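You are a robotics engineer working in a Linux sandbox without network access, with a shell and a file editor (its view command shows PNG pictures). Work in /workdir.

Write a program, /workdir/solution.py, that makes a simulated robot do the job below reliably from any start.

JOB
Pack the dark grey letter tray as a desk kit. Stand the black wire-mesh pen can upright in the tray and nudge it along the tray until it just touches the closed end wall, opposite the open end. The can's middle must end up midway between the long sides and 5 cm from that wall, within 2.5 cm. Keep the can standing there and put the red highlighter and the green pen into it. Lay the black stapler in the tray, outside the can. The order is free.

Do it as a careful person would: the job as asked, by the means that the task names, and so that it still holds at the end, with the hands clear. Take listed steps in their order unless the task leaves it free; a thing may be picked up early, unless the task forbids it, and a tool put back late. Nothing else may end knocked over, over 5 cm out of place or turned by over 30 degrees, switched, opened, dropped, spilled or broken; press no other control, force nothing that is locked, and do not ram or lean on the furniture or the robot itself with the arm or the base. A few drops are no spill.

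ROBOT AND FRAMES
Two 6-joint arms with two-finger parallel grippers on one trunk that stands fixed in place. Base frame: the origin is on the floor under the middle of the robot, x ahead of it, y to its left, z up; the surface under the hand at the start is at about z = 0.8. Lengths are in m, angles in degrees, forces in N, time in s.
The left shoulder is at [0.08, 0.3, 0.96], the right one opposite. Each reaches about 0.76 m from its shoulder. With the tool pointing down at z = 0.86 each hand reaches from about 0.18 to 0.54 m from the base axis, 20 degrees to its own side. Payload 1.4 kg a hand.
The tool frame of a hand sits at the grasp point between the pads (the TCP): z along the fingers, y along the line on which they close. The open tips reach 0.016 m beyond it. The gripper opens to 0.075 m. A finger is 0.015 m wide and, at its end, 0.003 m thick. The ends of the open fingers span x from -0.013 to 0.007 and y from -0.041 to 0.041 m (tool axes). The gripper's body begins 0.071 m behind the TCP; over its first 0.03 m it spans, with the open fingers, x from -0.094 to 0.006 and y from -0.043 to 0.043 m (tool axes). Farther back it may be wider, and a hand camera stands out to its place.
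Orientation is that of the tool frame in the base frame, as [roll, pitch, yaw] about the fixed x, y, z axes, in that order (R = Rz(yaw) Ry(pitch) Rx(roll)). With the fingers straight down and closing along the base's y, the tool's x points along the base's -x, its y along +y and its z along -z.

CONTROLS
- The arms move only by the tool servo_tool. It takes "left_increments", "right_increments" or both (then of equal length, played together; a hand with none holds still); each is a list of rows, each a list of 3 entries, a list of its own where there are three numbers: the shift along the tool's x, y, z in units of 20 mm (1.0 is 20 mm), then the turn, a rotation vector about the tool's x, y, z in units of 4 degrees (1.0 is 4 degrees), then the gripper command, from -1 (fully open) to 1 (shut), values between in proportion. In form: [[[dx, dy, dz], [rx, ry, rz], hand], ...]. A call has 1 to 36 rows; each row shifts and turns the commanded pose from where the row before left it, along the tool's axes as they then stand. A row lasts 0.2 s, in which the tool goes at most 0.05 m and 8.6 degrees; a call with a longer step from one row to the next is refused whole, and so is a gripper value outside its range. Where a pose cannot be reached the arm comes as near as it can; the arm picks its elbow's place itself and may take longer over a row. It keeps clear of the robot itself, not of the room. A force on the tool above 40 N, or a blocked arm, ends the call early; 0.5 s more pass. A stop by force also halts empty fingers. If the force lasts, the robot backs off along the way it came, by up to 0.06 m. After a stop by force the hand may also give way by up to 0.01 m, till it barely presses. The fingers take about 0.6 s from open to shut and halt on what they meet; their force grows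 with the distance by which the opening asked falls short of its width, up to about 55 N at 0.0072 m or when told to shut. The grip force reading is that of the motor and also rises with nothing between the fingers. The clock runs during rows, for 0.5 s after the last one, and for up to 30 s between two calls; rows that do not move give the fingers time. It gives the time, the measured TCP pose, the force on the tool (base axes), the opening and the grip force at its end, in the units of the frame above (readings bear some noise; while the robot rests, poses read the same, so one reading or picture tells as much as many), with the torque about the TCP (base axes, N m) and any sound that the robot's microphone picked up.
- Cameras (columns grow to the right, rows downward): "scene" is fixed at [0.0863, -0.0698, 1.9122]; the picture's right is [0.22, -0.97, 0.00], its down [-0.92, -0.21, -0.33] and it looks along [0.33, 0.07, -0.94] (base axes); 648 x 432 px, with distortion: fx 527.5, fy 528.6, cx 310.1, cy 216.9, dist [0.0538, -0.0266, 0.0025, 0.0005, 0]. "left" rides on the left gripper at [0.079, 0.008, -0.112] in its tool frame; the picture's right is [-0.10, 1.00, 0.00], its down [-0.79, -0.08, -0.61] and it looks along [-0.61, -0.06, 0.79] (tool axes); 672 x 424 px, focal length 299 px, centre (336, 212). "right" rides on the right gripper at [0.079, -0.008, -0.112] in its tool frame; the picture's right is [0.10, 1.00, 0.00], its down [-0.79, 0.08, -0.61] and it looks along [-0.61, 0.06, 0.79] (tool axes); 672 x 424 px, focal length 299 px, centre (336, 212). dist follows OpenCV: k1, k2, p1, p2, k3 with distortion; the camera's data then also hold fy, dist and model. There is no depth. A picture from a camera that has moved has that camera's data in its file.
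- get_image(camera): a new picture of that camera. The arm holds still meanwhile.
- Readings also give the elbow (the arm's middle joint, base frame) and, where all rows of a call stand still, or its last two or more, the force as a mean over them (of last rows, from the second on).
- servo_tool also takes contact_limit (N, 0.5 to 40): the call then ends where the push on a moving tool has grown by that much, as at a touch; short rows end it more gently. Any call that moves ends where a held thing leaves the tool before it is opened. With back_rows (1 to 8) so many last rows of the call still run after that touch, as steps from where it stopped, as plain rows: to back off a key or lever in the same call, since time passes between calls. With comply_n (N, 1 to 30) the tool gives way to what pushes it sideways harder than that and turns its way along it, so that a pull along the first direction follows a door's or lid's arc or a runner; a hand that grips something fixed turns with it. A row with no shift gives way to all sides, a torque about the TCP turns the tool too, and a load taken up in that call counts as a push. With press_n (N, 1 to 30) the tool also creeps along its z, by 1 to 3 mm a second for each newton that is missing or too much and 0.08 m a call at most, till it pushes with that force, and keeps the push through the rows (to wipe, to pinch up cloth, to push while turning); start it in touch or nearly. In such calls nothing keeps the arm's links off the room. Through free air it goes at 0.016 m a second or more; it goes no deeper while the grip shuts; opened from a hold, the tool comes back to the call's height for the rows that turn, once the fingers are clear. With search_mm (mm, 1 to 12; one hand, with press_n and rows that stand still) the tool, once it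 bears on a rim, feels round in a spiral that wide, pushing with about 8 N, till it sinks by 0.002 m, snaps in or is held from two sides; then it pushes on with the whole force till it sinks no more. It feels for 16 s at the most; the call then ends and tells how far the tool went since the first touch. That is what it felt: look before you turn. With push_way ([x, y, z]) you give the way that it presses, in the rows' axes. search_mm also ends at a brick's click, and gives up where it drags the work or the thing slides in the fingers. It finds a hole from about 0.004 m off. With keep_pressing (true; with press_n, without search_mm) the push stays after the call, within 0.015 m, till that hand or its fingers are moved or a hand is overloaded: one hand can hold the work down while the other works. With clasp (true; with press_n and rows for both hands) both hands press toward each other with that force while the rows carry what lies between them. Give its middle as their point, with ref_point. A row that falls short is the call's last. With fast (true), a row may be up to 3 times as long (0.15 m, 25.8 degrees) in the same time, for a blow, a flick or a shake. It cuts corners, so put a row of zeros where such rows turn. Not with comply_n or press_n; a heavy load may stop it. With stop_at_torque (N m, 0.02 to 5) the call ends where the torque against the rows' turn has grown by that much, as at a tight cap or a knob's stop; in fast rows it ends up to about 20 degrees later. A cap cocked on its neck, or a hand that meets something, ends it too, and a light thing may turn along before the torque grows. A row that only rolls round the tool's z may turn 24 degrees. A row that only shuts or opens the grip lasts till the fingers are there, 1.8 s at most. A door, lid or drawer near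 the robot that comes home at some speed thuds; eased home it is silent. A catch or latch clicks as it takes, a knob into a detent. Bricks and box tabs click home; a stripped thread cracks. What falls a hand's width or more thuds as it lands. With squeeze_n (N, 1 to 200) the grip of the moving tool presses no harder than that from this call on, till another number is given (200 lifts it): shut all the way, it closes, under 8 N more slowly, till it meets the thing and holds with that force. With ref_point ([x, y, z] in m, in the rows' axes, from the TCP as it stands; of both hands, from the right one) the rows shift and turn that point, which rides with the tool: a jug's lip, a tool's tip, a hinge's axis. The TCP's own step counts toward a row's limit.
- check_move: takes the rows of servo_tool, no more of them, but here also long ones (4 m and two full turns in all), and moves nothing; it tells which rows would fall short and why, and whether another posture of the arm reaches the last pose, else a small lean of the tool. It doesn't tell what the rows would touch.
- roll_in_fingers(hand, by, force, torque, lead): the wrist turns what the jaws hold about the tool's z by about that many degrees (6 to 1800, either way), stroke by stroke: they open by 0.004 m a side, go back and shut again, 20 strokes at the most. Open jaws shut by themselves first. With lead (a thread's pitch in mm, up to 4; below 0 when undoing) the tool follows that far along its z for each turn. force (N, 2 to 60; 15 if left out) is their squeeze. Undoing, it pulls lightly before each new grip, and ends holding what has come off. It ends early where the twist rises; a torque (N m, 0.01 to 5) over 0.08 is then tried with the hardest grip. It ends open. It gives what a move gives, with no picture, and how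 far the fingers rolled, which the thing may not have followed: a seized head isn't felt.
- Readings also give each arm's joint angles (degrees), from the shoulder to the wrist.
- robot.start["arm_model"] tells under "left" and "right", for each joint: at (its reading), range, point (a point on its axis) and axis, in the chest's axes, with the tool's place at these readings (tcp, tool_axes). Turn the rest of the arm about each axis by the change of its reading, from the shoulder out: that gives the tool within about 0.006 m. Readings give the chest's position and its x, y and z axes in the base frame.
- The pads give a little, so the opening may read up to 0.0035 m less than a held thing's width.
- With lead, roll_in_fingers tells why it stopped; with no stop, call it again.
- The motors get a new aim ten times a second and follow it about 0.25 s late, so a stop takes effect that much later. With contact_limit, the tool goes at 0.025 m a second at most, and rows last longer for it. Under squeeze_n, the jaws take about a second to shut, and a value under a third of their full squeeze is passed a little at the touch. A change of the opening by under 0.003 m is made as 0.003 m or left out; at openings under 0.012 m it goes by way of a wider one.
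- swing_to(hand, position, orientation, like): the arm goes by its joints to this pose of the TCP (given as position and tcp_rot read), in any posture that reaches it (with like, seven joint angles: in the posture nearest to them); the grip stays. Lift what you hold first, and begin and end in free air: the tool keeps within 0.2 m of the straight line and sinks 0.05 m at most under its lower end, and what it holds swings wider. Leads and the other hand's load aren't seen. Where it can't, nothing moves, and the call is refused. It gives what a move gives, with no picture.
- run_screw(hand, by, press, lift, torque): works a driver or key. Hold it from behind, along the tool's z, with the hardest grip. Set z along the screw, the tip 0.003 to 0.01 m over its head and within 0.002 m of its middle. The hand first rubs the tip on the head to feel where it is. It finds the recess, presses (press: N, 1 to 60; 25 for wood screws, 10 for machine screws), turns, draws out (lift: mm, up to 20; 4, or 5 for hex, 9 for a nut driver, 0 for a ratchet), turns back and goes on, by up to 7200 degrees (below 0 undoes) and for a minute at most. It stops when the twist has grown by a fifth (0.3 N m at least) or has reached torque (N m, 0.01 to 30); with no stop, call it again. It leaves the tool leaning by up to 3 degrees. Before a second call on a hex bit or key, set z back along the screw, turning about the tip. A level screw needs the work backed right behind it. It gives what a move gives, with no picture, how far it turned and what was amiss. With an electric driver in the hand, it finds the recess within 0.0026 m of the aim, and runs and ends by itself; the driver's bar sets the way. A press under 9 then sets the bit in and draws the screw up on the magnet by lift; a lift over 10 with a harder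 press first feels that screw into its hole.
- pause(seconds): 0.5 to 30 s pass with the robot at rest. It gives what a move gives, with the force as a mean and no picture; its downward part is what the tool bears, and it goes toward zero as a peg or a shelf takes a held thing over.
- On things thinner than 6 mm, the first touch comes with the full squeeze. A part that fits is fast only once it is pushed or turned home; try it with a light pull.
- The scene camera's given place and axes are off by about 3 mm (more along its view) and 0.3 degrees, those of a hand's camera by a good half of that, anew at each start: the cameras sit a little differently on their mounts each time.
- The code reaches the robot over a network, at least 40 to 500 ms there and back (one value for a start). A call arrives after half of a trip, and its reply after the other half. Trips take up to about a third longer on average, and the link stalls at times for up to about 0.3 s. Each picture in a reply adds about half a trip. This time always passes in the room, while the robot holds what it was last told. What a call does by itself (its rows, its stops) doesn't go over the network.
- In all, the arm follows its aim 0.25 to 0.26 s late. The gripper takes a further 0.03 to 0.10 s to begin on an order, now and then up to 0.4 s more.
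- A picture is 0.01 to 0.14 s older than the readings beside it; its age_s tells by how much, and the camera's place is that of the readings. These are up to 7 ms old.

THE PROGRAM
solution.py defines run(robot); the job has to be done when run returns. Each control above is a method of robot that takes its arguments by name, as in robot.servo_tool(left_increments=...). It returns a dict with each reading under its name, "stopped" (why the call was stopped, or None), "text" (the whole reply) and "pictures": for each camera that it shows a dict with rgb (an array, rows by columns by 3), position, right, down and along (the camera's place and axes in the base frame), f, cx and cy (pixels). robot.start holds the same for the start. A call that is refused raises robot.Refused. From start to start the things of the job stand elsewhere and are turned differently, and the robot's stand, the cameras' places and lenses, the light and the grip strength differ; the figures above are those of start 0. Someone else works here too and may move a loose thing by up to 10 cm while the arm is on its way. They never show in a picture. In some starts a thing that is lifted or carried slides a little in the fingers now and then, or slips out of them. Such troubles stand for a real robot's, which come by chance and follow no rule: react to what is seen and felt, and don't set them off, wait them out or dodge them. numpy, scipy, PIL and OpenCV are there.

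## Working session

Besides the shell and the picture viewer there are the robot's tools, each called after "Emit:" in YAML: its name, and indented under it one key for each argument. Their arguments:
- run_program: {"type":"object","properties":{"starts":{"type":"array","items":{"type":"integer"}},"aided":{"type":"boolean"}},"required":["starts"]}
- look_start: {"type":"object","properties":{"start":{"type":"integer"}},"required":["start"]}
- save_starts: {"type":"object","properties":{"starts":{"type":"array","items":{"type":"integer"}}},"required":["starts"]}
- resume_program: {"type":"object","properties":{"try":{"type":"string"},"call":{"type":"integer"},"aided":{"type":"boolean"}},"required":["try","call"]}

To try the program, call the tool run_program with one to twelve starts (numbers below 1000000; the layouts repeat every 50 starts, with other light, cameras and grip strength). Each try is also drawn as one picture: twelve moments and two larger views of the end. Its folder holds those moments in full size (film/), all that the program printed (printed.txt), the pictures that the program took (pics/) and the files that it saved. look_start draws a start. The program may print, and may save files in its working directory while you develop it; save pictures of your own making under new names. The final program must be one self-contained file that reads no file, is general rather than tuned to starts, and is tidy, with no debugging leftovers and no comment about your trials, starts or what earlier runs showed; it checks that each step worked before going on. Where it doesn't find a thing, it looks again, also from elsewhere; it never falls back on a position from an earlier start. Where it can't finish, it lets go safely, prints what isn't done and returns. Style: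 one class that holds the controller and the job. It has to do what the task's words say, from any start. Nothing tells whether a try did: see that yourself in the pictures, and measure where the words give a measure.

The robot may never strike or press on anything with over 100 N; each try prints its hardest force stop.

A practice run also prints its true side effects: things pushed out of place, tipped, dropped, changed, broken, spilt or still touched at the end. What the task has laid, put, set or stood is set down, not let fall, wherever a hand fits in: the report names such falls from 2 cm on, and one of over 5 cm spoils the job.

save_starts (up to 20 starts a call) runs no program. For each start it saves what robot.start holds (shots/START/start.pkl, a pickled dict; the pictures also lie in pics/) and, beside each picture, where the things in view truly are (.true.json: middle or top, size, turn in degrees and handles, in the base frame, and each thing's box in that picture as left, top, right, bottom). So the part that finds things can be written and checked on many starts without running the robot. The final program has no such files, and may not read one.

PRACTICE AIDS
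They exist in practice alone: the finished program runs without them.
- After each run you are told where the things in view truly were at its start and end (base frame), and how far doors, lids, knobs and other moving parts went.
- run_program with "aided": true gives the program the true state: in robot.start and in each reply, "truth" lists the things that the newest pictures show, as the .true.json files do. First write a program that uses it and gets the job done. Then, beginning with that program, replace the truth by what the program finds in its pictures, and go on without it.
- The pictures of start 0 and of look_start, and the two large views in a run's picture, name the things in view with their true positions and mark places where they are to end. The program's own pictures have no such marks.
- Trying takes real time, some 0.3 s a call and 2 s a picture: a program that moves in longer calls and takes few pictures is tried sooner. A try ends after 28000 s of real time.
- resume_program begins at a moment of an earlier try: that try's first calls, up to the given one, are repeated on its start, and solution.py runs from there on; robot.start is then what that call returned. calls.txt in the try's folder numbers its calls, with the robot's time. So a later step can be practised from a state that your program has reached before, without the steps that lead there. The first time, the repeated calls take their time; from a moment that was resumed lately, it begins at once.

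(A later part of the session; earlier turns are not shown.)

Emit:
run_program:
  starts: [16,11,23,59,15,12,0,1,3,8,17,20]
  aided: true

```text
start 16: the program ran to its end; ended at 553 s after 212 calls; force stops 0; side effects: none; picture: runs/014_start16/film.png
truly, at the start (base frame, m): pen pot middle [0.519, -0.231, 0.849], turned -1.0 degrees; letter tray top [0.565, 0.052, 0.804], turned -123.0 degrees; highlighter middle [0.399, -0.249, 0.808], turned -57.0 degrees; pen middle [0.292, -0.101, 0.805], turned -79.0 degrees; stapler middle [0.259, 0.15, 0.816], turned -73.0 degrees; folded cleaning cloth middle [0.348, -0.478, 0.803], its own corners [[0.266, -0.401, 0.801], [0.266, -0.408, 0.803], [0.27, -0.408, 0.804], [0.277, -0.404, 0.805]], 27% lying open; stapler arm middle [0.259, 0.149, 0.841], turned to -0.0 degrees (shut 0.0, open 9.0); blood counter control key middle [0.538, 0.435, 1.025], slid to -0.0 (shut 0.0, open 0.002); sponge middle [0.52, -0.5, 0.816]; blood counter clean key middle [0.538, 0.435, 1.06], slid to -0.0 (shut 0.0, open 0.002); blood counter tube drawer middle [0.558, 0.51, 0.902], slid to 0.0 (shut 0.0, open 0.11); keyboard middle [0.334, 0.56, 0.813], turned -88.0 degrees; blood counter count key middle [0.538, 0.5, 1.06], slid to -0.0 (shut 0.0, open 0.002); top letter tray middle [0.565, 0.052, 0.835], turned -123.0 degrees; counter's lyse bottle middle [0.735, 0.335, 0.884], turned -90.0 degrees; blood counter lyse feed arm middle [0.751, 0.335, 0.958], turned to -0.0 degrees (shut 0.0, open 90.0)
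truly, at the end (base frame, m): pen pot middle [0.669, -0.018, 0.853], turned 48.0 degrees; letter tray top [0.565, 0.052, 0.804], turned -123.0 degrees; highlighter middle [0.685, -0.008, 0.869], turned 12.0 degrees; pen middle [0.647, -0.02, 0.876], turned -6.0 degrees; stapler middle [0.513, 0.084, 0.82], turned -39.0 degrees; keyboard middle [0.334, 0.56, 0.813], turned -88.0 degrees; folded cleaning cloth middle [0.348, -0.478, 0.803], its own corners [[0.266, -0.401, 0.801], [0.266, -0.408, 0.803], [0.27, -0.408, 0.804], [0.277, -0.404, 0.805]], 27% lying open; blood counter count key middle [0.538, 0.5, 1.06], slid to -0.0 (shut 0.0, open 0.002); blood counter clean key middle [0.538, 0.435, 1.06], slid to -0.0 (shut 0.0, open 0.002); blood counter control key middle [0.538, 0.435, 1.025], slid to -0.0 (shut 0.0, open 0.002); sponge middle [0.52, -0.5, 0.816]; blood counter tube drawer middle [0.558, 0.51, 0.902], slid to 0.0 (shut 0.0, open 0.11)
truly, parts that move: stapler arm turns from 0 (shut) to 9 (open) degrees: -0 at the start, -0 to -0 on the way, -0 at the end; blood counter control key slides from 0 (shut) to 2 (open) mm: -0 at the start, -0 to -0 on the way, -0 at the end; blood counter clean key slides from 0 (shut) to 2 (open) mm: -0 at the start, -0 to -0 on the way, -0 at the end; blood counter tube drawer slides from 0 (shut) to 110 (open) mm: 0 at the start, 0 to 0 on the way, 0 at the end; blood counter count key slides from 0 (shut) to 2 (open) mm: -0 at the start, -0 to -0 on the way, -0 at the end; blood counter lyse feed arm turns from 0 (shut) to 90 (open) degrees: -0 at the start, -0 to -0 on the way, -0 at the end; tube rocker cradle turns from -22 (shut) to 22 (open) degrees: 0 at the start, 0 to 0 on the way, 0 at the end; tube rocker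 power switch turns from -12 (shut) to 12 (open) degrees: -12 at the start, -12 to -12 on the way, -12 at the end
The desk kit is packed.

start 11: the program ran to its end; ended at 550 s after 241 calls; force stops 0; side effects: none; picture: runs/014_start11/film.png
truly, at the start (base frame, m): pen pot middle [0.649, -0.173, 0.849], turned 178.0 degrees; letter tray top [0.651, 0.132, 0.804], turned -93.0 degrees; highlighter middle [0.347, -0.183, 0.808], turned 38.0 degrees; pen middle [0.404, -0.015, 0.805], turned 102.0 degrees; stapler middle [0.314, 0.231, 0.816], turned -112.0 degrees; stapler arm middle [0.313, 0.23, 0.841], turned to -0.0 degrees (shut 0.0, open 9.0); folded cleaning cloth middle [0.348, -0.478, 0.803], its own corners [[0.266, -0.401, 0.801], [0.266, -0.408, 0.803], [0.27, -0.408, 0.804], [0.277, -0.404, 0.805]], 27% lying open; sponge middle [0.52, -0.5, 0.816]; blood counter tube drawer middle [0.558, 0.51, 0.902], slid to 0.0 (shut 0.0, open 0.11); keyboard middle [0.405, 0.602, 0.813], turned -88.0 degrees; top letter tray middle [0.651, 0.132, 0.835], turned -93.0 degrees; counter's lyse bottle middle [0.735, 0.335, 0.884], turned -90.0 degrees; blood counter lyse feed arm middle [0.751, 0.335, 0.958], turned to -0.0 degrees (shut 0.0, open 90.0); tube rocker middle [0.67, -0.55, 0.852], turned -90.0 degrees; tube rocker cradle middle [0.68, -0.55, 0.894], turned to 0.0 degrees (shut -22.0, open 22.0); counter's diluent bottle middle [0.837, 0.335, 0.884], turned -90.0 degrees
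truly, at the end (base frame, m): pen pot middle [0.785, 0.126, 0.853], turned -128.0 degrees; letter tray top [0.661, 0.132, 0.804], turned -93.0 degrees; highlighter middle [0.812, 0.121, 0.869], turned 60.0 degrees; pen middle [0.788, 0.134, 0.867], turned -172.0 degrees; stapler middle [0.612, 0.17, 0.82], turned -170.0 degrees; folded cleaning cloth middle [0.348, -0.478, 0.803], its own corners [[0.266, -0.401, 0.801], [0.266, -0.408, 0.803], [0.27, -0.408, 0.804], [0.277, -0.404, 0.805]], 27% lying open; keyboard middle [0.405, 0.602, 0.813], turned -88.0 degrees; sponge middle [0.52, -0.5, 0.816]; blood counter tube drawer middle [0.558, 0.51, 0.902], slid to 0.0 (shut 0.0, open 0.11); tube rocker power switch middle [0.581, -0.655, 0.821], turned to -12.0 degrees (shut -12.0, open 12.0)
truly, parts that move: stapler arm turns from 0 (shut) to 9 (open) degrees: -0 at the start, -0 to -0 on the way, -0 at the end; blood counter tube drawer slides from 0 (shut) to 110 (open) mm: 0 at the start, 0 to 0 on the way, 0 at the end; blood counter lyse feed arm turns from 0 (shut) to 90 (open) degrees: -0 at the start, -0 to -0 on the way, -0 at the end; tube rocker cradle turns from -22 (shut) to 22 (open) degrees: 0 at the start, 0 to 0 on the way, 0 at the end; blood counter count key slides from 0 (shut) to 2 (open) mm: -0 at the start, -0 to -0 on the way, -0 at the end; blood counter control key slides from 0 (shut) to 2 (open) mm: -0 at the start, -0 to -0 on the way, -0 at the end; blood counter clean key slides from 0 (shut) to 2 (open) mm: -0 at the start, -0 to -0 on the way, -0 at the end; blood counter diluent feed arm turns from 0 (shut) to 90 (open) degrees: -0 at the start, -0 to -0 on the way, -0 at the end
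The desk kit is packed.

start 23: the program ran to its end; ended at 503 s after 217 calls; force stops 0; side effects: none; picture: runs/014_start23/film.png
truly, at the start (base frame, m): pen pot middle [0.492, -0.201, 0.849], turned -54.0 degrees; letter tray top [0.595, 0.141, 0.804], turned -55.0 degrees; highlighter middle [0.252, -0.195, 0.808], turned 101.0 degrees; pen middle [0.259, 0.102, 0.805], turned -73.0 degrees; stapler middle [0.331, 0.269, 0.816], turned -87.0 degrees; stapler arm middle [0.331, 0.268, 0.841], turned to -0.0 degrees (shut 0.0, open 9.0); folded cleaning cloth middle [0.348, -0.378, 0.803], its own corners [[0.266, -0.301, 0.801], [0.266, -0.308, 0.803], [0.27, -0.308, 0.804], [0.277, -0.304, 0.805]], 27% lying open; sponge middle [0.52, -0.4, 0.816]; top letter tray middle [0.595, 0.141, 0.835], turned -55.0 degrees; keyboard middle [0.405, 0.586, 0.813], turned -88.0 degrees; blood counter control key middle [0.538, 0.535, 1.025], slid to -0.0 (shut 0.0, open 0.002); tube rocker middle [0.67, -0.45, 0.852], turned -90.0 degrees; tube rocker power switch middle [0.581, -0.555, 0.821], turned to -12.0 degrees (shut -12.0, open 12.0); tube rocker cradle middle [0.68, -0.45, 0.894], turned to 0.0 degrees (shut -22.0, open 22.0); blood counter clean key middle [0.538, 0.535, 1.06], slid to -0.0 (shut 0.0, open 0.002); blood counter tube drawer middle [0.558, 0.61, 0.902], slid to 0.0 (shut 0.0, open 0.11)
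truly, at the end (base frame, m): pen pot middle [0.701, 0.211, 0.853], turned 5.0 degrees; letter tray top [0.598, 0.143, 0.804], turned -55.0 degrees; highlighter middle [0.721, 0.205, 0.869], turned -9.0 degrees; pen middle [0.679, 0.22, 0.876], turned 158.0 degrees; stapler middle [0.539, 0.104, 0.82], turned -77.0 degrees; keyboard middle [0.405, 0.586, 0.813], turned -88.0 degrees; blood counter control key middle [0.538, 0.535, 1.025], slid to -0.0 (shut 0.0, open 0.002); blood counter clean key middle [0.538, 0.535, 1.06], slid to -0.0 (shut 0.0, open 0.002); folded cleaning cloth middle [0.348, -0.378, 0.803], its own corners [[0.266, -0.301, 0.801], [0.266, -0.308, 0.803], [0.27, -0.308, 0.804], [0.277, -0.304, 0.805]], 27% lying open; blood counter count key middle [0.538, 0.6, 1.06], slid to -0.0 (shut 0.0, open 0.002); blood counter tube drawer middle [0.558, 0.61, 0.902], slid to 0.0 (shut 0.0, open 0.11); sponge middle [0.52, -0.4, 0.816]; tube rocker power switch middle [0.581, -0.555, 0.821], turned to -12.0 degrees (shut -12.0, open 12.0)
truly, parts that move: stapler arm turns from 0 (shut) to 9 (open) degrees: -0 at the start, -0 to -0 on the way, -0 at the end; blood counter control key slides from 0 (shut) to 2 (open) mm: -0 at the start, -0 to -0 on the way, -0 at the end; tube rocker power switch turns from -12 (shut) to 12 (open) degrees: -12 at the start, -12 to -12 on the way, -12 at the end; tube rocker cradle turns from -22 (shut) to 22 (open) degrees: 0 at the start, 0 to 0 on the way, 0 at the end; blood counter clean key slides from 0 (shut) to 2 (open) mm: -0 at the start, -0 to -0 on the way, -0 at the end; blood counter tube drawer slides from 0 (shut) to 110 (open) mm: 0 at the start, 0 to 0 on the way, 0 at the end; blood counter count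 key slides from 0 (shut) to 2 (open) mm: -0 at the start, -0 to -0 on the way, -0 at the end; blood counter lyse feed arm turns from 0 (shut) to 90 (open) degrees: -0 at the start, -0 to -0 on the way, -0 at the end
The desk kit is packed.

start 59: the program ran to its end; ended at 661 s after 276 calls; force stops 0; side effects: none; picture: runs/014_start59/film.png
truly, at the start (base frame, m): pen pot middle [0.656, -0.186, 0.849], turned 136.0 degrees; letter tray top [0.809, 0.121, 0.804], turned 164.0 degrees; highlighter middle [0.557, -0.058, 0.808], turned -53.0 degrees; pen middle [0.543, 0.156, 0.805], turned -152.0 degrees; stapler middle [0.384, 0.358, 0.816], turned -131.0 degrees; stapler arm middle [0.383, 0.357, 0.841], turned to -0.0 degrees (shut 0.0, open 9.0); folded cleaning cloth middle [0.448, -0.378, 0.803], its own corners [[0.366, -0.301, 0.801], [0.366, -0.308, 0.803], [0.37, -0.308, 0.804], [0.377, -0.304, 0.805]], 27% lying open; sponge middle [0.62, -0.4, 0.816]; blood counter clean key middle [0.638, 0.535, 1.06], slid to -0.0 (shut 0.0, open 0.002); tube rocker power switch middle [0.681, -0.555, 0.821], turned to -12.0 degrees (shut -12.0, open 12.0); keyboard middle [0.54, 0.66, 0.813], turned -88.0 degrees; blood counter tube drawer middle [0.658, 0.61, 0.902], slid to 0.0 (shut 0.0, open 0.11); tube rocker middle [0.77, -0.45, 0.852], turned -90.0 degrees; tube rocker cradle middle [0.78, -0.45, 0.894], turned to 0.0 degrees (shut -22.0, open 22.0)
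truly, at the end (base frame, m): pen pot middle [0.778, 0.003, 0.853], turned 149.0 degrees; letter tray top [0.81, 0.121, 0.804], turned 164.0 degrees; highlighter middle [0.781, -0.005, 0.863], turned 40.0 degrees; pen middle [0.76, -0.003, 0.874], turned -135.0 degrees; stapler middle [0.785, 0.09, 0.82], turned 164.0 degrees; folded cleaning cloth middle [0.448, -0.378, 0.803], its own corners [[0.366, -0.301, 0.801], [0.366, -0.308, 0.803], [0.37, -0.308, 0.804], [0.377, -0.304, 0.805]], 27% lying open; keyboard middle [0.54, 0.66, 0.813], turned -88.0 degrees; blood counter clean key middle [0.638, 0.535, 1.06], slid to -0.0 (shut 0.0, open 0.002)
truly, parts that move: stapler arm turns from 0 (shut) to 9 (open) degrees: -0 at the start, -0 to -0 on the way, -0 at the end; blood counter clean key slides from 0 (shut) to 2 (open) mm: -0 at the start, -0 to -0 on the way, -0 at the end; tube rocker power switch turns from -12 (shut) to 12 (open) degrees: -12 at the start, -12 to -12 on the way, -12 at the end; blood counter tube drawer slides from 0 (shut) to 110 (open) mm: 0 at the start, 0 to 0 on the way, 0 at the end; tube rocker cradle turns from -22 (shut) to 22 (open) degrees: 0 at the start, 0 to 0 on the way, 0 at the end; blood counter control key slides from 0 (shut) to 2 (open) mm: -0 at the start, -0 to -0 on the way, -0 at the end; blood counter count key slides from 0 (shut) to 2 (open) mm: -0 at the start, -0 to -0 on the way, -0 at the end; blood counter lyse feed arm turns from 0 (shut) to 90 (open) degrees: -0 at the start, -0 to -0 on the way, -0 at the end
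The desk kit is packed.

start 15: the program ran to its end; ended at 697 s after 257 calls; force stops 0; side effects: none; picture: runs/014_start15/film.png
truly, at the start (base frame, m): pen pot middle [0.759, -0.226, 0.849], turned -170.0 degrees; letter tray top [0.699, 0.063, 0.804], turned 19.0 degrees; highlighter middle [0.53, -0.24, 0.808], turned -163.0 degrees; pen middle [0.421, -0.063, 0.805], turned 136.0 degrees; stapler middle [0.457, 0.205, 0.816], turned 89.0 degrees; stapler arm middle [0.457, 0.206, 0.841], turned to -0.0 degrees (shut 0.0, open 9.0); folded cleaning cloth middle [0.498, -0.428, 0.803], its own corners [[0.416, -0.351, 0.801], [0.416, -0.358, 0.803], [0.42, -0.358, 0.804], [0.427, -0.354, 0.805]], 27% lying open; keyboard middle [0.555, 0.515, 0.813], turned -88.0 degrees; sponge middle [0.67, -0.45, 0.816]; blood counter control key middle [0.688, 0.485, 1.025], slid to -0.0 (shut 0.0, open 0.002); top letter tray middle [0.699, 0.063, 0.835], turned 19.0 degrees; blood counter clean key middle [0.688, 0.485, 1.06], slid to -0.0 (shut 0.0, open 0.002); blood counter tube drawer middle [0.708, 0.56, 0.902], slid to 0.0 (shut 0.0, open 0.11); blood counter count key middle [0.688, 0.55, 1.06], slid to -0.0 (shut 0.0, open 0.002)
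truly, at the end (base frame, m): pen pot middle [0.659, 0.181, 0.853], turned 167.0 degrees; letter tray top [0.699, 0.064, 0.804], turned 19.0 degrees; highlighter middle [0.678, 0.177, 0.869], turned -23.0 degrees; pen middle [0.645, 0.168, 0.874], turned -124.0 degrees; stapler middle [0.715, -0.017, 0.82], turned 23.0 degrees; folded cleaning cloth middle [0.498, -0.428, 0.803], its own corners [[0.416, -0.351, 0.801], [0.416, -0.358, 0.803], [0.42, -0.358, 0.804], [0.427, -0.354, 0.805]], 27% lying open; keyboard middle [0.555, 0.515, 0.813], turned -88.0 degrees
truly, parts that move: stapler arm turns from 0 (shut) to 9 (open) degrees: -0 at the start, -0 to -0 on the way, -0 at the end; blood counter control key slides from 0 (shut) to 2 (open) mm: -0 at the start, -0 to -0 on the way, -0 at the end; blood counter clean key slides from 0 (shut) to 2 (open) mm: -0 at the start, -0 to -0 on the way, -0 at the end; blood counter tube drawer slides from 0 (shut) to 110 (open) mm: 0 at the start, 0 to 0 on the way, 0 at the end; blood counter count key slides from 0 (shut) to 2 (open) mm: -0 at the start, -0 to -0 on the way, -0 at the end; blood counter lyse feed arm turns from 0 (shut) to 90 (open) degrees: -0 at the start, -0 to -0 on the way, -0 at the end; tube rocker cradle turns from -22 (shut) to 22 (open) degrees: 0 at the start, 0 to 0 on the way, 0 at the end; tube rocker power switch turns from -12 (shut) to 12 (open) degrees: -12 at the start, -12 to -12 on the way, -12 at the end
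The desk kit is packed.

start 12: the program ran to its end; ended at 559 s after 221 calls; force stops 0; side effects: none; picture: runs/014_start12/film.png
truly, at the start (base frame, m): pen pot middle [0.471, -0.299, 0.849], turned 9.0 degrees; letter tray top [0.654, -0.001, 0.804], turned -110.0 degrees; highlighter middle [0.329, -0.301, 0.808], turned -72.0 degrees; pen middle [0.3, -0.086, 0.805], turned -10.0 degrees; stapler middle [0.315, 0.143, 0.816], turned 140.0 degrees; folded cleaning cloth middle [0.348, -0.478, 0.803], its own corners [[0.266, -0.401, 0.801], [0.266, -0.408, 0.803], [0.27, -0.408, 0.804], [0.277, -0.404, 0.805]], 27% lying open; stapler arm middle [0.314, 0.144, 0.841], turned to -0.0 degrees (shut 0.0, open 9.0); keyboard middle [0.405, 0.474, 0.813], turned -88.0 degrees; blood counter tube drawer middle [0.558, 0.51, 0.902], slid to 0.0 (shut 0.0, open 0.11); sponge middle [0.52, -0.5, 0.816]; tube rocker power switch middle [0.581, -0.655, 0.821], turned to -12.0 degrees (shut -12.0, open 12.0); tip cabinet top drawer middle [0.453, -0.678, 0.613], slid to 0.0 (shut 0.0, open 0.4); counter's lyse bottle middle [0.735, 0.335, 0.884], turned -90.0 degrees; blood counter lyse feed arm middle [0.751, 0.335, 0.958], turned to -0.0 degrees (shut 0.0, open 90.0); tube rocker middle [0.67, -0.55, 0.852], turned -90.0 degrees; tube rocker cradle middle [0.68, -0.55, 0.894], turned to 0.0 degrees (shut -22.0, open 22.0)
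truly, at the end (base frame, m): pen pot middle [0.771, -0.047, 0.853], turned 38.0 degrees; highlighter middle [0.76, -0.047, 0.866], turned -169.0 degrees; pen middle [0.771, -0.043, 0.871], turned 170.0 degrees; stapler middle [0.602, 0.032, 0.82], turned 148.0 degrees; folded cleaning cloth middle [0.348, -0.478, 0.803], its own corners [[0.266, -0.401, 0.801], [0.266, -0.408, 0.803], [0.27, -0.408, 0.804], [0.277, -0.404, 0.805]], 27% lying open; keyboard middle [0.405, 0.474, 0.813], turned -88.0 degrees; sponge middle [0.52, -0.5, 0.816]; blood counter tube drawer middle [0.558, 0.51, 0.902], slid to 0.0 (shut 0.0, open 0.11); tube rocker power switch middle [0.581, -0.655, 0.821], turned to -12.0 degrees (shut -12.0, open 12.0)
truly, parts that move: stapler arm turns from 0 (shut) to 9 (open) degrees: -0 at the start, -0 to -0 on the way, -0 at the end; blood counter tube drawer slides from 0 (shut) to 110 (open) mm: 0 at the start, 0 to 0 on the way, 0 at the end; tube rocker power switch turns from -12 (shut) to 12 (open) degrees: -12 at the start, -12 to -12 on the way, -12 at the end; tip cabinet top drawer slides from 0 (shut) to 400 (open) mm: 0 at the start, 0 to 0 on the way, 0 at the end; blood counter lyse feed arm turns from 0 (shut) to 90 (open) degrees: -0 at the start, -0 to -0 on the way, -0 at the end; tube rocker cradle turns from -22 (shut) to 22 (open) degrees: 0 at the start, 0 to 0 on the way, 0 at the end; blood counter count key slides from 0 (shut) to 2 (open) mm: -0 at the start, -0 to -0 on the way, -0 at the end; blood counter clean key slides from 0 (shut) to 2 (open) mm: -0 at the start, -0 to -0 on the way, -0 at the end
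The desk kit is packed.

start 0: the program ran to its end; ended at 643 s after 250 calls; force stops 0; side effects: none; picture: runs/014_start0/film.png
truly, at the start (base frame, m): pen pot middle [0.582, -0.201, 0.849], turned -36.0 degrees; letter tray top [0.591, 0.176, 0.804], turned -12.0 degrees; highlighter middle [0.441, -0.14, 0.808], turned 132.0 degrees; pen middle [0.335, 0.024, 0.805], turned -98.0 degrees; stapler middle [0.351, 0.199, 0.816], turned -66.0 degrees; folded cleaning cloth middle [0.398, -0.378, 0.803], its own corners [[0.316, -0.301, 0.801], [0.316, -0.308, 0.803], [0.32, -0.308, 0.804], [0.327, -0.304, 0.805]], 27% lying open; stapler arm middle [0.352, 0.198, 0.841], turned to -0.0 degrees (shut 0.0, open 9.0); sponge middle [0.57, -0.4, 0.816]; top letter tray middle [0.591, 0.176, 0.835], turned -12.0 degrees; keyboard middle [0.455, 0.614, 0.813], turned -88.0 degrees; blood counter control key middle [0.588, 0.535, 1.025], slid to -0.0 (shut 0.0, open 0.002); blood counter clean key middle [0.588, 0.535, 1.06], slid to -0.0 (shut 0.0, open 0.002); tube rocker power switch middle [0.631, -0.555, 0.821], turned to -12.0 degrees (shut -12.0, open 12.0); tube rocker middle [0.72, -0.45, 0.852], turned -90.0 degrees; tube rocker cradle middle [0.73, -0.45, 0.894], turned to 0.0 degrees (shut -22.0, open 22.0); blood counter tube drawer middle [0.608, 0.61, 0.902], slid to 0.0 (shut 0.0, open 0.11)
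truly, at the end (base frame, m): pen pot middle [0.622, 0.298, 0.853], turned 16.0 degrees; highlighter middle [0.639, 0.301, 0.869], turned 23.0 degrees; pen middle [0.616, 0.293, 0.867], turned -10.0 degrees; stapler middle [0.561, 0.176, 0.82], turned -63.0 degrees; folded cleaning cloth middle [0.398, -0.378, 0.803], its own corners [[0.316, -0.301, 0.801], [0.316, -0.308, 0.803], [0.32, -0.308, 0.804], [0.327, -0.304, 0.805]], 27% lying open; keyboard middle [0.455, 0.614, 0.813], turned -88.0 degrees; blood counter control key middle [0.588, 0.535, 1.025], slid to -0.0 (shut 0.0, open 0.002); blood counter clean key middle [0.588, 0.535, 1.06], slid to -0.0 (shut 0.0, open 0.002); blood counter count key middle [0.588, 0.6, 1.06], slid to -0.0 (shut 0.0, open 0.002); blood counter tube drawer middle [0.608, 0.61, 0.902], slid to 0.0 (shut 0.0, open 0.11); sponge middle [0.57, -0.4, 0.816]
truly, parts that move: stapler arm turns from 0 (shut) to 9 (open) degrees: -0 at the start, -0 to -0 on the way, -0 at the end; blood counter control key slides from 0 (shut) to 2 (open) mm: -0 at the start, -0 to -0 on the way, -0 at the end; blood counter clean key slides from 0 (shut) to 2 (open) mm: -0 at the start, -0 to -0 on the way, -0 at the end; tube rocker power switch turns from -12 (shut) to 12 (open) degrees: -12 at the start, -12 to -12 on the way, -12 at the end; tube rocker cradle turns from -22 (shut) to 22 (open) degrees: 0 at the start, 0 to 0 on the way, 0 at the end; blood counter tube drawer slides from 0 (shut) to 110 (open) mm: 0 at the start, 0 to 0 on the way, 0 at the end; blood counter count key slides from 0 (shut) to 2 (open) mm: -0 at the start, -0 to -0 on the way, -0 at the end; tip cabinet top drawer slides from 0 (shut) to 400 (open) mm: 0 at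 the start, 0 to 0 on the way, 0 at the end
The desk kit is packed.

start 1: the program ran to its end; ended at 605 s after 218 calls; force stops 0; side effects: none; picture: runs/014_start1/film.png
truly, at the start (base frame, m): pen pot middle [0.693, -0.175, 0.849], turned 151.0 degrees; letter tray top [0.672, 0.047, 0.804], turned 93.0 degrees; highlighter middle [0.424, -0.196, 0.808], turned -167.0 degrees; pen middle [0.426, 0.024, 0.805], turned -89.0 degrees; stapler middle [0.427, 0.265, 0.816], turned -109.0 degrees; stapler arm middle [0.427, 0.264, 0.841], turned to -0.0 degrees (shut 0.0, open 9.0); folded cleaning cloth middle [0.498, -0.428, 0.803], its own corners [[0.416, -0.351, 0.801], [0.416, -0.358, 0.803], [0.42, -0.358, 0.804], [0.427, -0.354, 0.805]], 27% lying open; keyboard middle [0.486, 0.61, 0.813], turned -88.0 degrees; top letter tray middle [0.672, 0.047, 0.835], turned 93.0 degrees; blood counter tube drawer middle [0.708, 0.56, 0.902], slid to 0.0 (shut 0.0, open 0.11)
truly, at the end (base frame, m): pen pot middle [0.544, 0.042, 0.853], turned 153.0 degrees; letter tray top [0.668, 0.047, 0.804], turned 92.0 degrees; highlighter middle [0.562, 0.034, 0.869], turned 133.0 degrees; pen middle [0.524, 0.05, 0.875], turned 136.0 degrees; stapler middle [0.697, 0.078, 0.82], turned 170.0 degrees; keyboard middle [0.486, 0.61, 0.813], turned -88.0 degrees; folded cleaning cloth middle [0.498, -0.428, 0.803], its own corners [[0.416, -0.351, 0.801], [0.416, -0.358, 0.803], [0.42, -0.358, 0.804], [0.427, -0.354, 0.805]], 27% lying open
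truly, parts that move: stapler arm turns from 0 (shut) to 9 (open) degrees: -0 at the start, -0 to -0 on the way, -0 at the end; blood counter tube drawer slides from 0 (shut) to 110 (open) mm: 0 at the start, 0 to 0 on the way, 0 at the end; blood counter clean key slides from 0 (shut) to 2 (open) mm: -0 at the start, -0 to -0 on the way, -0 at the end; blood counter control key slides from 0 (shut) to 2 (open) mm: -0 at the start, -0 to -0 on the way, -0 at the end; blood counter lyse feed arm turns from 0 (shut) to 90 (open) degrees: -0 at the start, -0 to -0 on the way, -0 at the end; blood counter count key slides from 0 (shut) to 2 (open) mm: -0 at the start, -0 to -0 on the way, -0 at the end; tube rocker cradle turns from -22 (shut) to 22 (open) degrees: 0 at the start, 0 to 0 on the way, 0 at the end; tube rocker power switch turns from -12 (shut) to 12 (open) degrees: -12 at the start, -12 to -12 on the way, -12 at the end
The desk kit is packed.

start 3: the program ran to its end; ended at 494 s after 206 calls; force stops 0; side effects: none; picture: runs/014_start3/film.png
truly, at the start (base frame, m): pen pot middle [0.69, -0.003, 0.849], turned -89.0 degrees; letter tray top [0.67, 0.249, 0.804], turned -86.0 degrees; highlighter middle [0.435, -0.102, 0.808], turned 46.0 degrees; pen middle [0.364, 0.038, 0.805], turned 84.0 degrees; stapler middle [0.398, 0.347, 0.816], turned -4.0 degrees; stapler arm middle [0.399, 0.347, 0.841], turned to -0.0 degrees (shut 0.0, open 9.0); folded cleaning cloth middle [0.448, -0.328, 0.803], its own corners [[0.366, -0.251, 0.801], [0.366, -0.258, 0.803], [0.37, -0.258, 0.804], [0.377, -0.254, 0.805]], 27% lying open; sponge middle [0.62, -0.35, 0.816]; top letter tray middle [0.67, 0.249, 0.835], turned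 -86.0 degrees; tube rocker power switch middle [0.681, -0.505, 0.821], turned to -12.0 degrees (shut -12.0, open 12.0); tip cabinet top drawer middle [0.553, -0.528, 0.613], slid to 0.0 (shut 0.0, open 0.4); tube rocker middle [0.77, -0.4, 0.852], turned -90.0 degrees; tube rocker cradle middle [0.78, -0.4, 0.894], turned to 0.0 degrees (shut -22.0, open 22.0); blood counter control key middle [0.638, 0.585, 1.025], slid to -0.0 (shut 0.0, open 0.002); blood counter clean key middle [0.638, 0.585, 1.06], slid to -0.0 (shut 0.0, open 0.002); blood counter tube drawer middle [0.658, 0.66, 0.902], slid to 0.0 (shut 0.0, open 0.11)
truly, at the end (base frame, m): pen pot middle [0.795, 0.255, 0.853], turned -75.0 degrees; letter tray top [0.671, 0.249, 0.804], turned -86.0 degrees; highlighter middle [0.811, 0.254, 0.869], turned 38.0 degrees; pen middle [0.775, 0.244, 0.876], turned 39.0 degrees; stapler middle [0.614, 0.282, 0.82], turned -4.0 degrees; folded cleaning cloth middle [0.448, -0.328, 0.803], its own corners [[0.366, -0.251, 0.801], [0.366, -0.258, 0.803], [0.37, -0.258, 0.804], [0.377, -0.254, 0.805]], 27% lying open; blood counter control key middle [0.638, 0.585, 1.025], slid to -0.0 (shut 0.0, open 0.002); blood counter clean key middle [0.638, 0.585, 1.06], slid to -0.0 (shut 0.0, open 0.002); keyboard middle [0.505, 0.751, 0.813], turned -88.0 degrees
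truly, parts that move: stapler arm turns from 0 (shut) to 9 (open) degrees: -0 at the start, -0 to -0 on the way, -0 at the end; tube rocker power switch turns from -12 (shut) to 12 (open) degrees: -12 at the start, -12 to -12 on the way, -12 at the end; tip cabinet top drawer slides from 0 (shut) to 400 (open) mm: 0 at the start, 0 to 0 on the way, 0 at the end; tube rocker cradle turns from -22 (shut) to 22 (open) degrees: 0 at the start, 0 to 0 on the way, 0 at the end; blood counter control key slides from 0 (shut) to 2 (open) mm: -0 at the start, -0 to -0 on the way, -0 at the end; blood counter clean key slides from 0 (shut) to 2 (open) mm: -0 at the start, -0 to -0 on the way, -0 at the end; blood counter tube drawer slides from 0 (shut) to 110 (open) mm: 0 at the start, 0 to 0 on the way, 0 at the end; blood counter count key slides from 0 (shut) to 2 (open) mm: -0 at the start, -0 to -0 on the way, -0 at the end
The desk kit is packed.

start 8: the program ran to its end; ended at 255 s after 83 calls; force stops 0; side effects: pen pot in tipped; pen pot in was dropped, not set down; picture: runs/014_start8/film.png
truly, at the start (base frame, m): pen pot middle [0.585, -0.255, 0.849], turned 53.0 degrees; letter tray top [0.596, 0.113, 0.804], turned -71.0 degrees; highlighter middle [0.483, -0.162, 0.808], turned 103.0 degrees; pen middle [0.368, -0.204, 0.805], turned -24.0 degrees; stapler middle [0.325, 0.183, 0.816], turned 60.0 degrees; stapler arm middle [0.326, 0.184, 0.841], turned to -0.0 degrees (shut 0.0, open 9.0); folded cleaning cloth middle [0.398, -0.428, 0.803], its own corners [[0.316, -0.351, 0.801], [0.316, -0.358, 0.803], [0.32, -0.358, 0.804], [0.327, -0.354, 0.805]], 27% lying open; sponge middle [0.57, -0.45, 0.816]; keyboard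 middle [0.455, 0.521, 0.813], turned -88.0 degrees; top letter tray middle [0.596, 0.113, 0.835], turned -71.0 degrees; blood counter tube drawer middle [0.608, 0.56, 0.902], slid to 0.0 (shut 0.0, open 0.11); tube rocker middle [0.72, -0.5, 0.852], turned -90.0 degrees; tube rocker cradle middle [0.73, -0.5, 0.894], turned to 0.0 degrees (shut -22.0, open 22.0); tube rocker power switch middle [0.631, -0.605, 0.821], turned to -12.0 degrees (shut -12.0, open 12.0); counter's lyse bottle middle [0.785, 0.385, 0.884], turned -90.0 degrees; blood counter lyse feed arm middle [0.801, 0.385, 0.958], turned to -0.0 degrees (shut 0.0, open 90.0)
truly, at the end (base frame, m): pen pot middle [0.687, -0.073, 0.84], turned -180.0 degrees; letter tray top [0.595, 0.114, 0.804], turned -71.0 degrees; highlighter middle [0.483, -0.162, 0.808], turned 103.0 degrees; pen middle [0.368, -0.204, 0.805], turned -24.0 degrees; stapler middle [0.528, 0.108, 0.82], turned 65.0 degrees; folded cleaning cloth middle [0.398, -0.428, 0.803], its own corners [[0.316, -0.351, 0.801], [0.316, -0.358, 0.803], [0.32, -0.358, 0.804], [0.327, -0.354, 0.805]], 27% lying open; keyboard middle [0.455, 0.521, 0.813], turned -88.0 degrees; blood counter tube drawer middle [0.608, 0.56, 0.902], slid to 0.0 (shut 0.0, open 0.11); sponge middle [0.57, -0.45, 0.816]
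truly, parts that move: stapler arm turns from 0 (shut) to 9 (open) degrees: -0 at the start, -0 to -0 on the way, -0 at the end; blood counter tube drawer slides from 0 (shut) to 110 (open) mm: 0 at the start, 0 to 0 on the way, 0 at the end; tube rocker cradle turns from -22 (shut) to 22 (open) degrees: 0 at the start, 0 to 0 on the way, 0 at the end; tube rocker power switch turns from -12 (shut) to 12 (open) degrees: -12 at the start, -12 to -12 on the way, -12 at the end; blood counter lyse feed arm turns from 0 (shut) to 90 (open) degrees: -0 at the start, -0 to -0 on the way, -0 at the end; blood counter control key slides from 0 (shut) to 2 (open) mm: -0 at the start, -0 to -0 on the way, -0 at the end; blood counter clean key slides from 0 (shut) to 2 (open) mm: -0 at the start, -0 to -0 on the way, -0 at the end; blood counter count key slides from 0 (shut) to 2 (open) mm: -0 at the start, -0 to -0 on the way, -0 at the end
Not done: can, nudge, highlighter, pen

start 17: the program ran to its end; ended at 527 s after 204 calls; force stops 0; side effects: none; picture: runs/014_start17/film.png
truly, at the start (base frame, m): pen pot middle [0.679, -0.128, 0.849], turned 133.0 degrees; letter tray top [0.633, 0.094, 0.804], turned 85.0 degrees; highlighter middle [0.337, -0.04, 0.808], turned -71.0 degrees; pen middle [0.411, 0.069, 0.805], turned 77.0 degrees; stapler middle [0.326, 0.252, 0.816], turned -54.0 degrees; stapler arm middle [0.327, 0.251, 0.841], turned to -0.0 degrees (shut 0.0, open 9.0); folded cleaning cloth middle [0.398, -0.528, 0.803], its own corners [[0.316, -0.451, 0.801], [0.316, -0.458, 0.803], [0.32, -0.458, 0.804], [0.327, -0.454, 0.805]], 27% lying open; blood counter control key middle [0.588, 0.385, 1.025], slid to -0.0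 (shut 0.0, open 0.002); blood counter tube drawer middle [0.608, 0.46, 0.902], slid to 0.0 (shut 0.0, open 0.11); blood counter clean key middle [0.588, 0.385, 1.06], slid to -0.0 (shut 0.0, open 0.002); blood counter count key middle [0.588, 0.45, 1.06], slid to -0.0 (shut 0.0, open 0.002); top letter tray middle [0.633, 0.094, 0.835], turned 85.0 degrees; sponge middle [0.57, -0.55, 0.816]; keyboard middle [0.455, 0.654, 0.813], turned -88.0 degrees; counter's lyse bottle middle [0.785, 0.285, 0.884], turned -90.0 degrees; deep cabinet top drawer middle [0.481, 0.365, 0.502], slid to 0.0 (shut 0.0, open 0.4)
truly, at the end (base frame, m): pen pot middle [0.511, 0.106, 0.853], turned -155.0 degrees; letter tray top [0.635, 0.096, 0.804], turned 86.0 degrees; highlighter middle [0.523, 0.119, 0.869], turned 24.0 degrees; pen middle [0.517, 0.104, 0.866], turned -163.0 degrees; stapler middle [0.659, 0.095, 0.82], turned -32.0 degrees; folded cleaning cloth middle [0.398, -0.528, 0.803], its own corners [[0.316, -0.451, 0.801], [0.316, -0.458, 0.803], [0.32, -0.458, 0.804], [0.327, -0.454, 0.805]], 27% lying open; keyboard middle [0.455, 0.654, 0.813], turned -88.0 degrees; blood counter count key middle [0.588, 0.45, 1.06], slid to -0.0 (shut 0.0, open 0.002); blood counter control key middle [0.588, 0.385, 1.025], slid to -0.0 (shut 0.0, open 0.002); blood counter clean key middle [0.588, 0.385, 1.06], slid to -0.0 (shut 0.0, open 0.002); blood counter tube drawer middle [0.608, 0.46, 0.902], slid to 0.0 (shut 0.0, open 0.11); sponge middle [0.57, -0.55, 0.816]
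truly, parts that move: stapler arm turns from 0 (shut) to 9 (open) degrees: -0 at the start, -0 to -0 on the way, -0 at the end; blood counter control key slides from 0 (shut) to 2 (open) mm: -0 at the start, -0 to -0 on the way, -0 at the end; blood counter tube drawer slides from 0 (shut) to 110 (open) mm: 0 at the start, 0 to 0 on the way, 0 at the end; blood counter clean key slides from 0 (shut) to 2 (open) mm: -0 at the start, -0 to -0 on the way, -0 at the end; blood counter count key slides from 0 (shut) to 2 (open) mm: -0 at the start, -0 to -0 on the way, -0 at the end; deep cabinet top drawer slides from 0 (shut) to 400 (open) mm: 0 at the start, 0 to 0 on the way, 0 at the end; blood counter lyse feed arm turns from 0 (shut) to 90 (open) degrees: -0 at the start, -0 to -0 on the way, -0 at the end; blood counter diluent feed arm turns from 0 (shut) to 90 (open) degrees: -0 at the start, -0 to -0 on the way, -0 at the end
The desk kit is packed.

start 20: the program ran to its end; ended at 518 s after 201 calls; force stops 0; side effects: none; picture: runs/014_start20/film.png
truly, at the start (base frame, m): pen pot middle [0.571, -0.049, 0.849], turned 40.0 degrees; letter tray top [0.555, 0.255, 0.804], turned -179.0 degrees; highlighter middle [0.447, -0.129, 0.808], turned -117.0 degrees; pen middle [0.364, 0.048, 0.805], turned -59.0 degrees; stapler middle [0.369, 0.268, 0.816], turned -76.0 degrees; stapler arm middle [0.369, 0.267, 0.841], turned to -0.0 degrees (shut 0.0, open 9.0); folded cleaning cloth middle [0.398, -0.428, 0.803], its own corners [[0.316, -0.351, 0.801], [0.316, -0.358, 0.803], [0.32, -0.358, 0.804], [0.327, -0.354, 0.805]], 27% lying open; top letter tray middle [0.555, 0.255, 0.835], turned -179.0 degrees; sponge middle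 [0.57, -0.45, 0.816]; blood counter control key middle [0.588, 0.485, 1.025], slid to -0.0 (shut 0.0, open 0.002); blood counter clean key middle [0.588, 0.485, 1.06], slid to -0.0 (shut 0.0, open 0.002); blood counter tube drawer middle [0.608, 0.56, 0.902], slid to 0.0 (shut 0.0, open 0.11); blood counter count key middle [0.588, 0.55, 1.06], slid to -0.0 (shut 0.0, open 0.002); tube rocker middle [0.72, -0.5, 0.852], turned -90.0 degrees; tube rocker cradle middle [0.73, -0.5, 0.894], turned to 0.0 degrees (shut -22.0, open 22.0); tube rocker power switch middle [0.631, -0.605, 0.821], turned to -12.0 degrees (shut -12.0, open 12.0)
truly, at the end (base frame, m): pen pot middle [0.553, 0.129, 0.853], turned 30.0 degrees; highlighter middle [0.561, 0.14, 0.869], turned 46.0 degrees; pen middle [0.544, 0.107, 0.875], turned -132.0 degrees; stapler middle [0.528, 0.284, 0.82], turned -79.0 degrees; folded cleaning cloth middle [0.398, -0.428, 0.803], its own corners [[0.316, -0.351, 0.801], [0.316, -0.358, 0.803], [0.32, -0.358, 0.804], [0.327, -0.354, 0.805]], 27% lying open; keyboard middle [0.455, 0.683, 0.813], turned -88.0 degrees; blood counter control key middle [0.588, 0.485, 1.025], slid to -0.0 (shut 0.0, open 0.002); blood counter clean key middle [0.588, 0.485, 1.06], slid to -0.0 (shut 0.0, open 0.002); blood counter count key middle [0.588, 0.55, 1.06], slid to -0.0 (shut 0.0, open 0.002); blood counter tube drawer middle [0.608, 0.56, 0.902], slid to 0.0 (shut 0.0, open 0.11); stapler arm middle [0.529, 0.283, 0.845], turned to -0.0 degrees (shut 0.0, open 9.0); sponge middle [0.57, -0.45, 0.816]
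truly, parts that move: stapler arm turns from 0 (shut) to 9 (open) degrees: -0 at the start, -0 to -0 on the way, -0 at the end; blood counter control key slides from 0 (shut) to 2 (open) mm: -0 at the start, -0 to -0 on the way, -0 at the end; blood counter clean key slides from 0 (shut) to 2 (open) mm: -0 at the start, -0 to -0 on the way, -0 at the end; blood counter tube drawer slides from 0 (shut) to 110 (open) mm: 0 at the start, 0 to 0 on the way, 0 at the end; blood counter count key slides from 0 (shut) to 2 (open) mm: -0 at the start, -0 to -0 on the way, -0 at the end; tube rocker cradle turns from -22 (shut) to 22 (open) degrees: 0 at the start, 0 to 0 on the way, 0 at the end; tube rocker power switch turns from -12 (shut) to 12 (open) degrees: -12 at the start, -12 to -12 on the way, -12 at the end; blood counter lyse feed arm turns from 0 (shut) to 90 (open) degrees: -0 at the start, -0 to -0 on the way, -0 at the end
The desk kit is packed.
```

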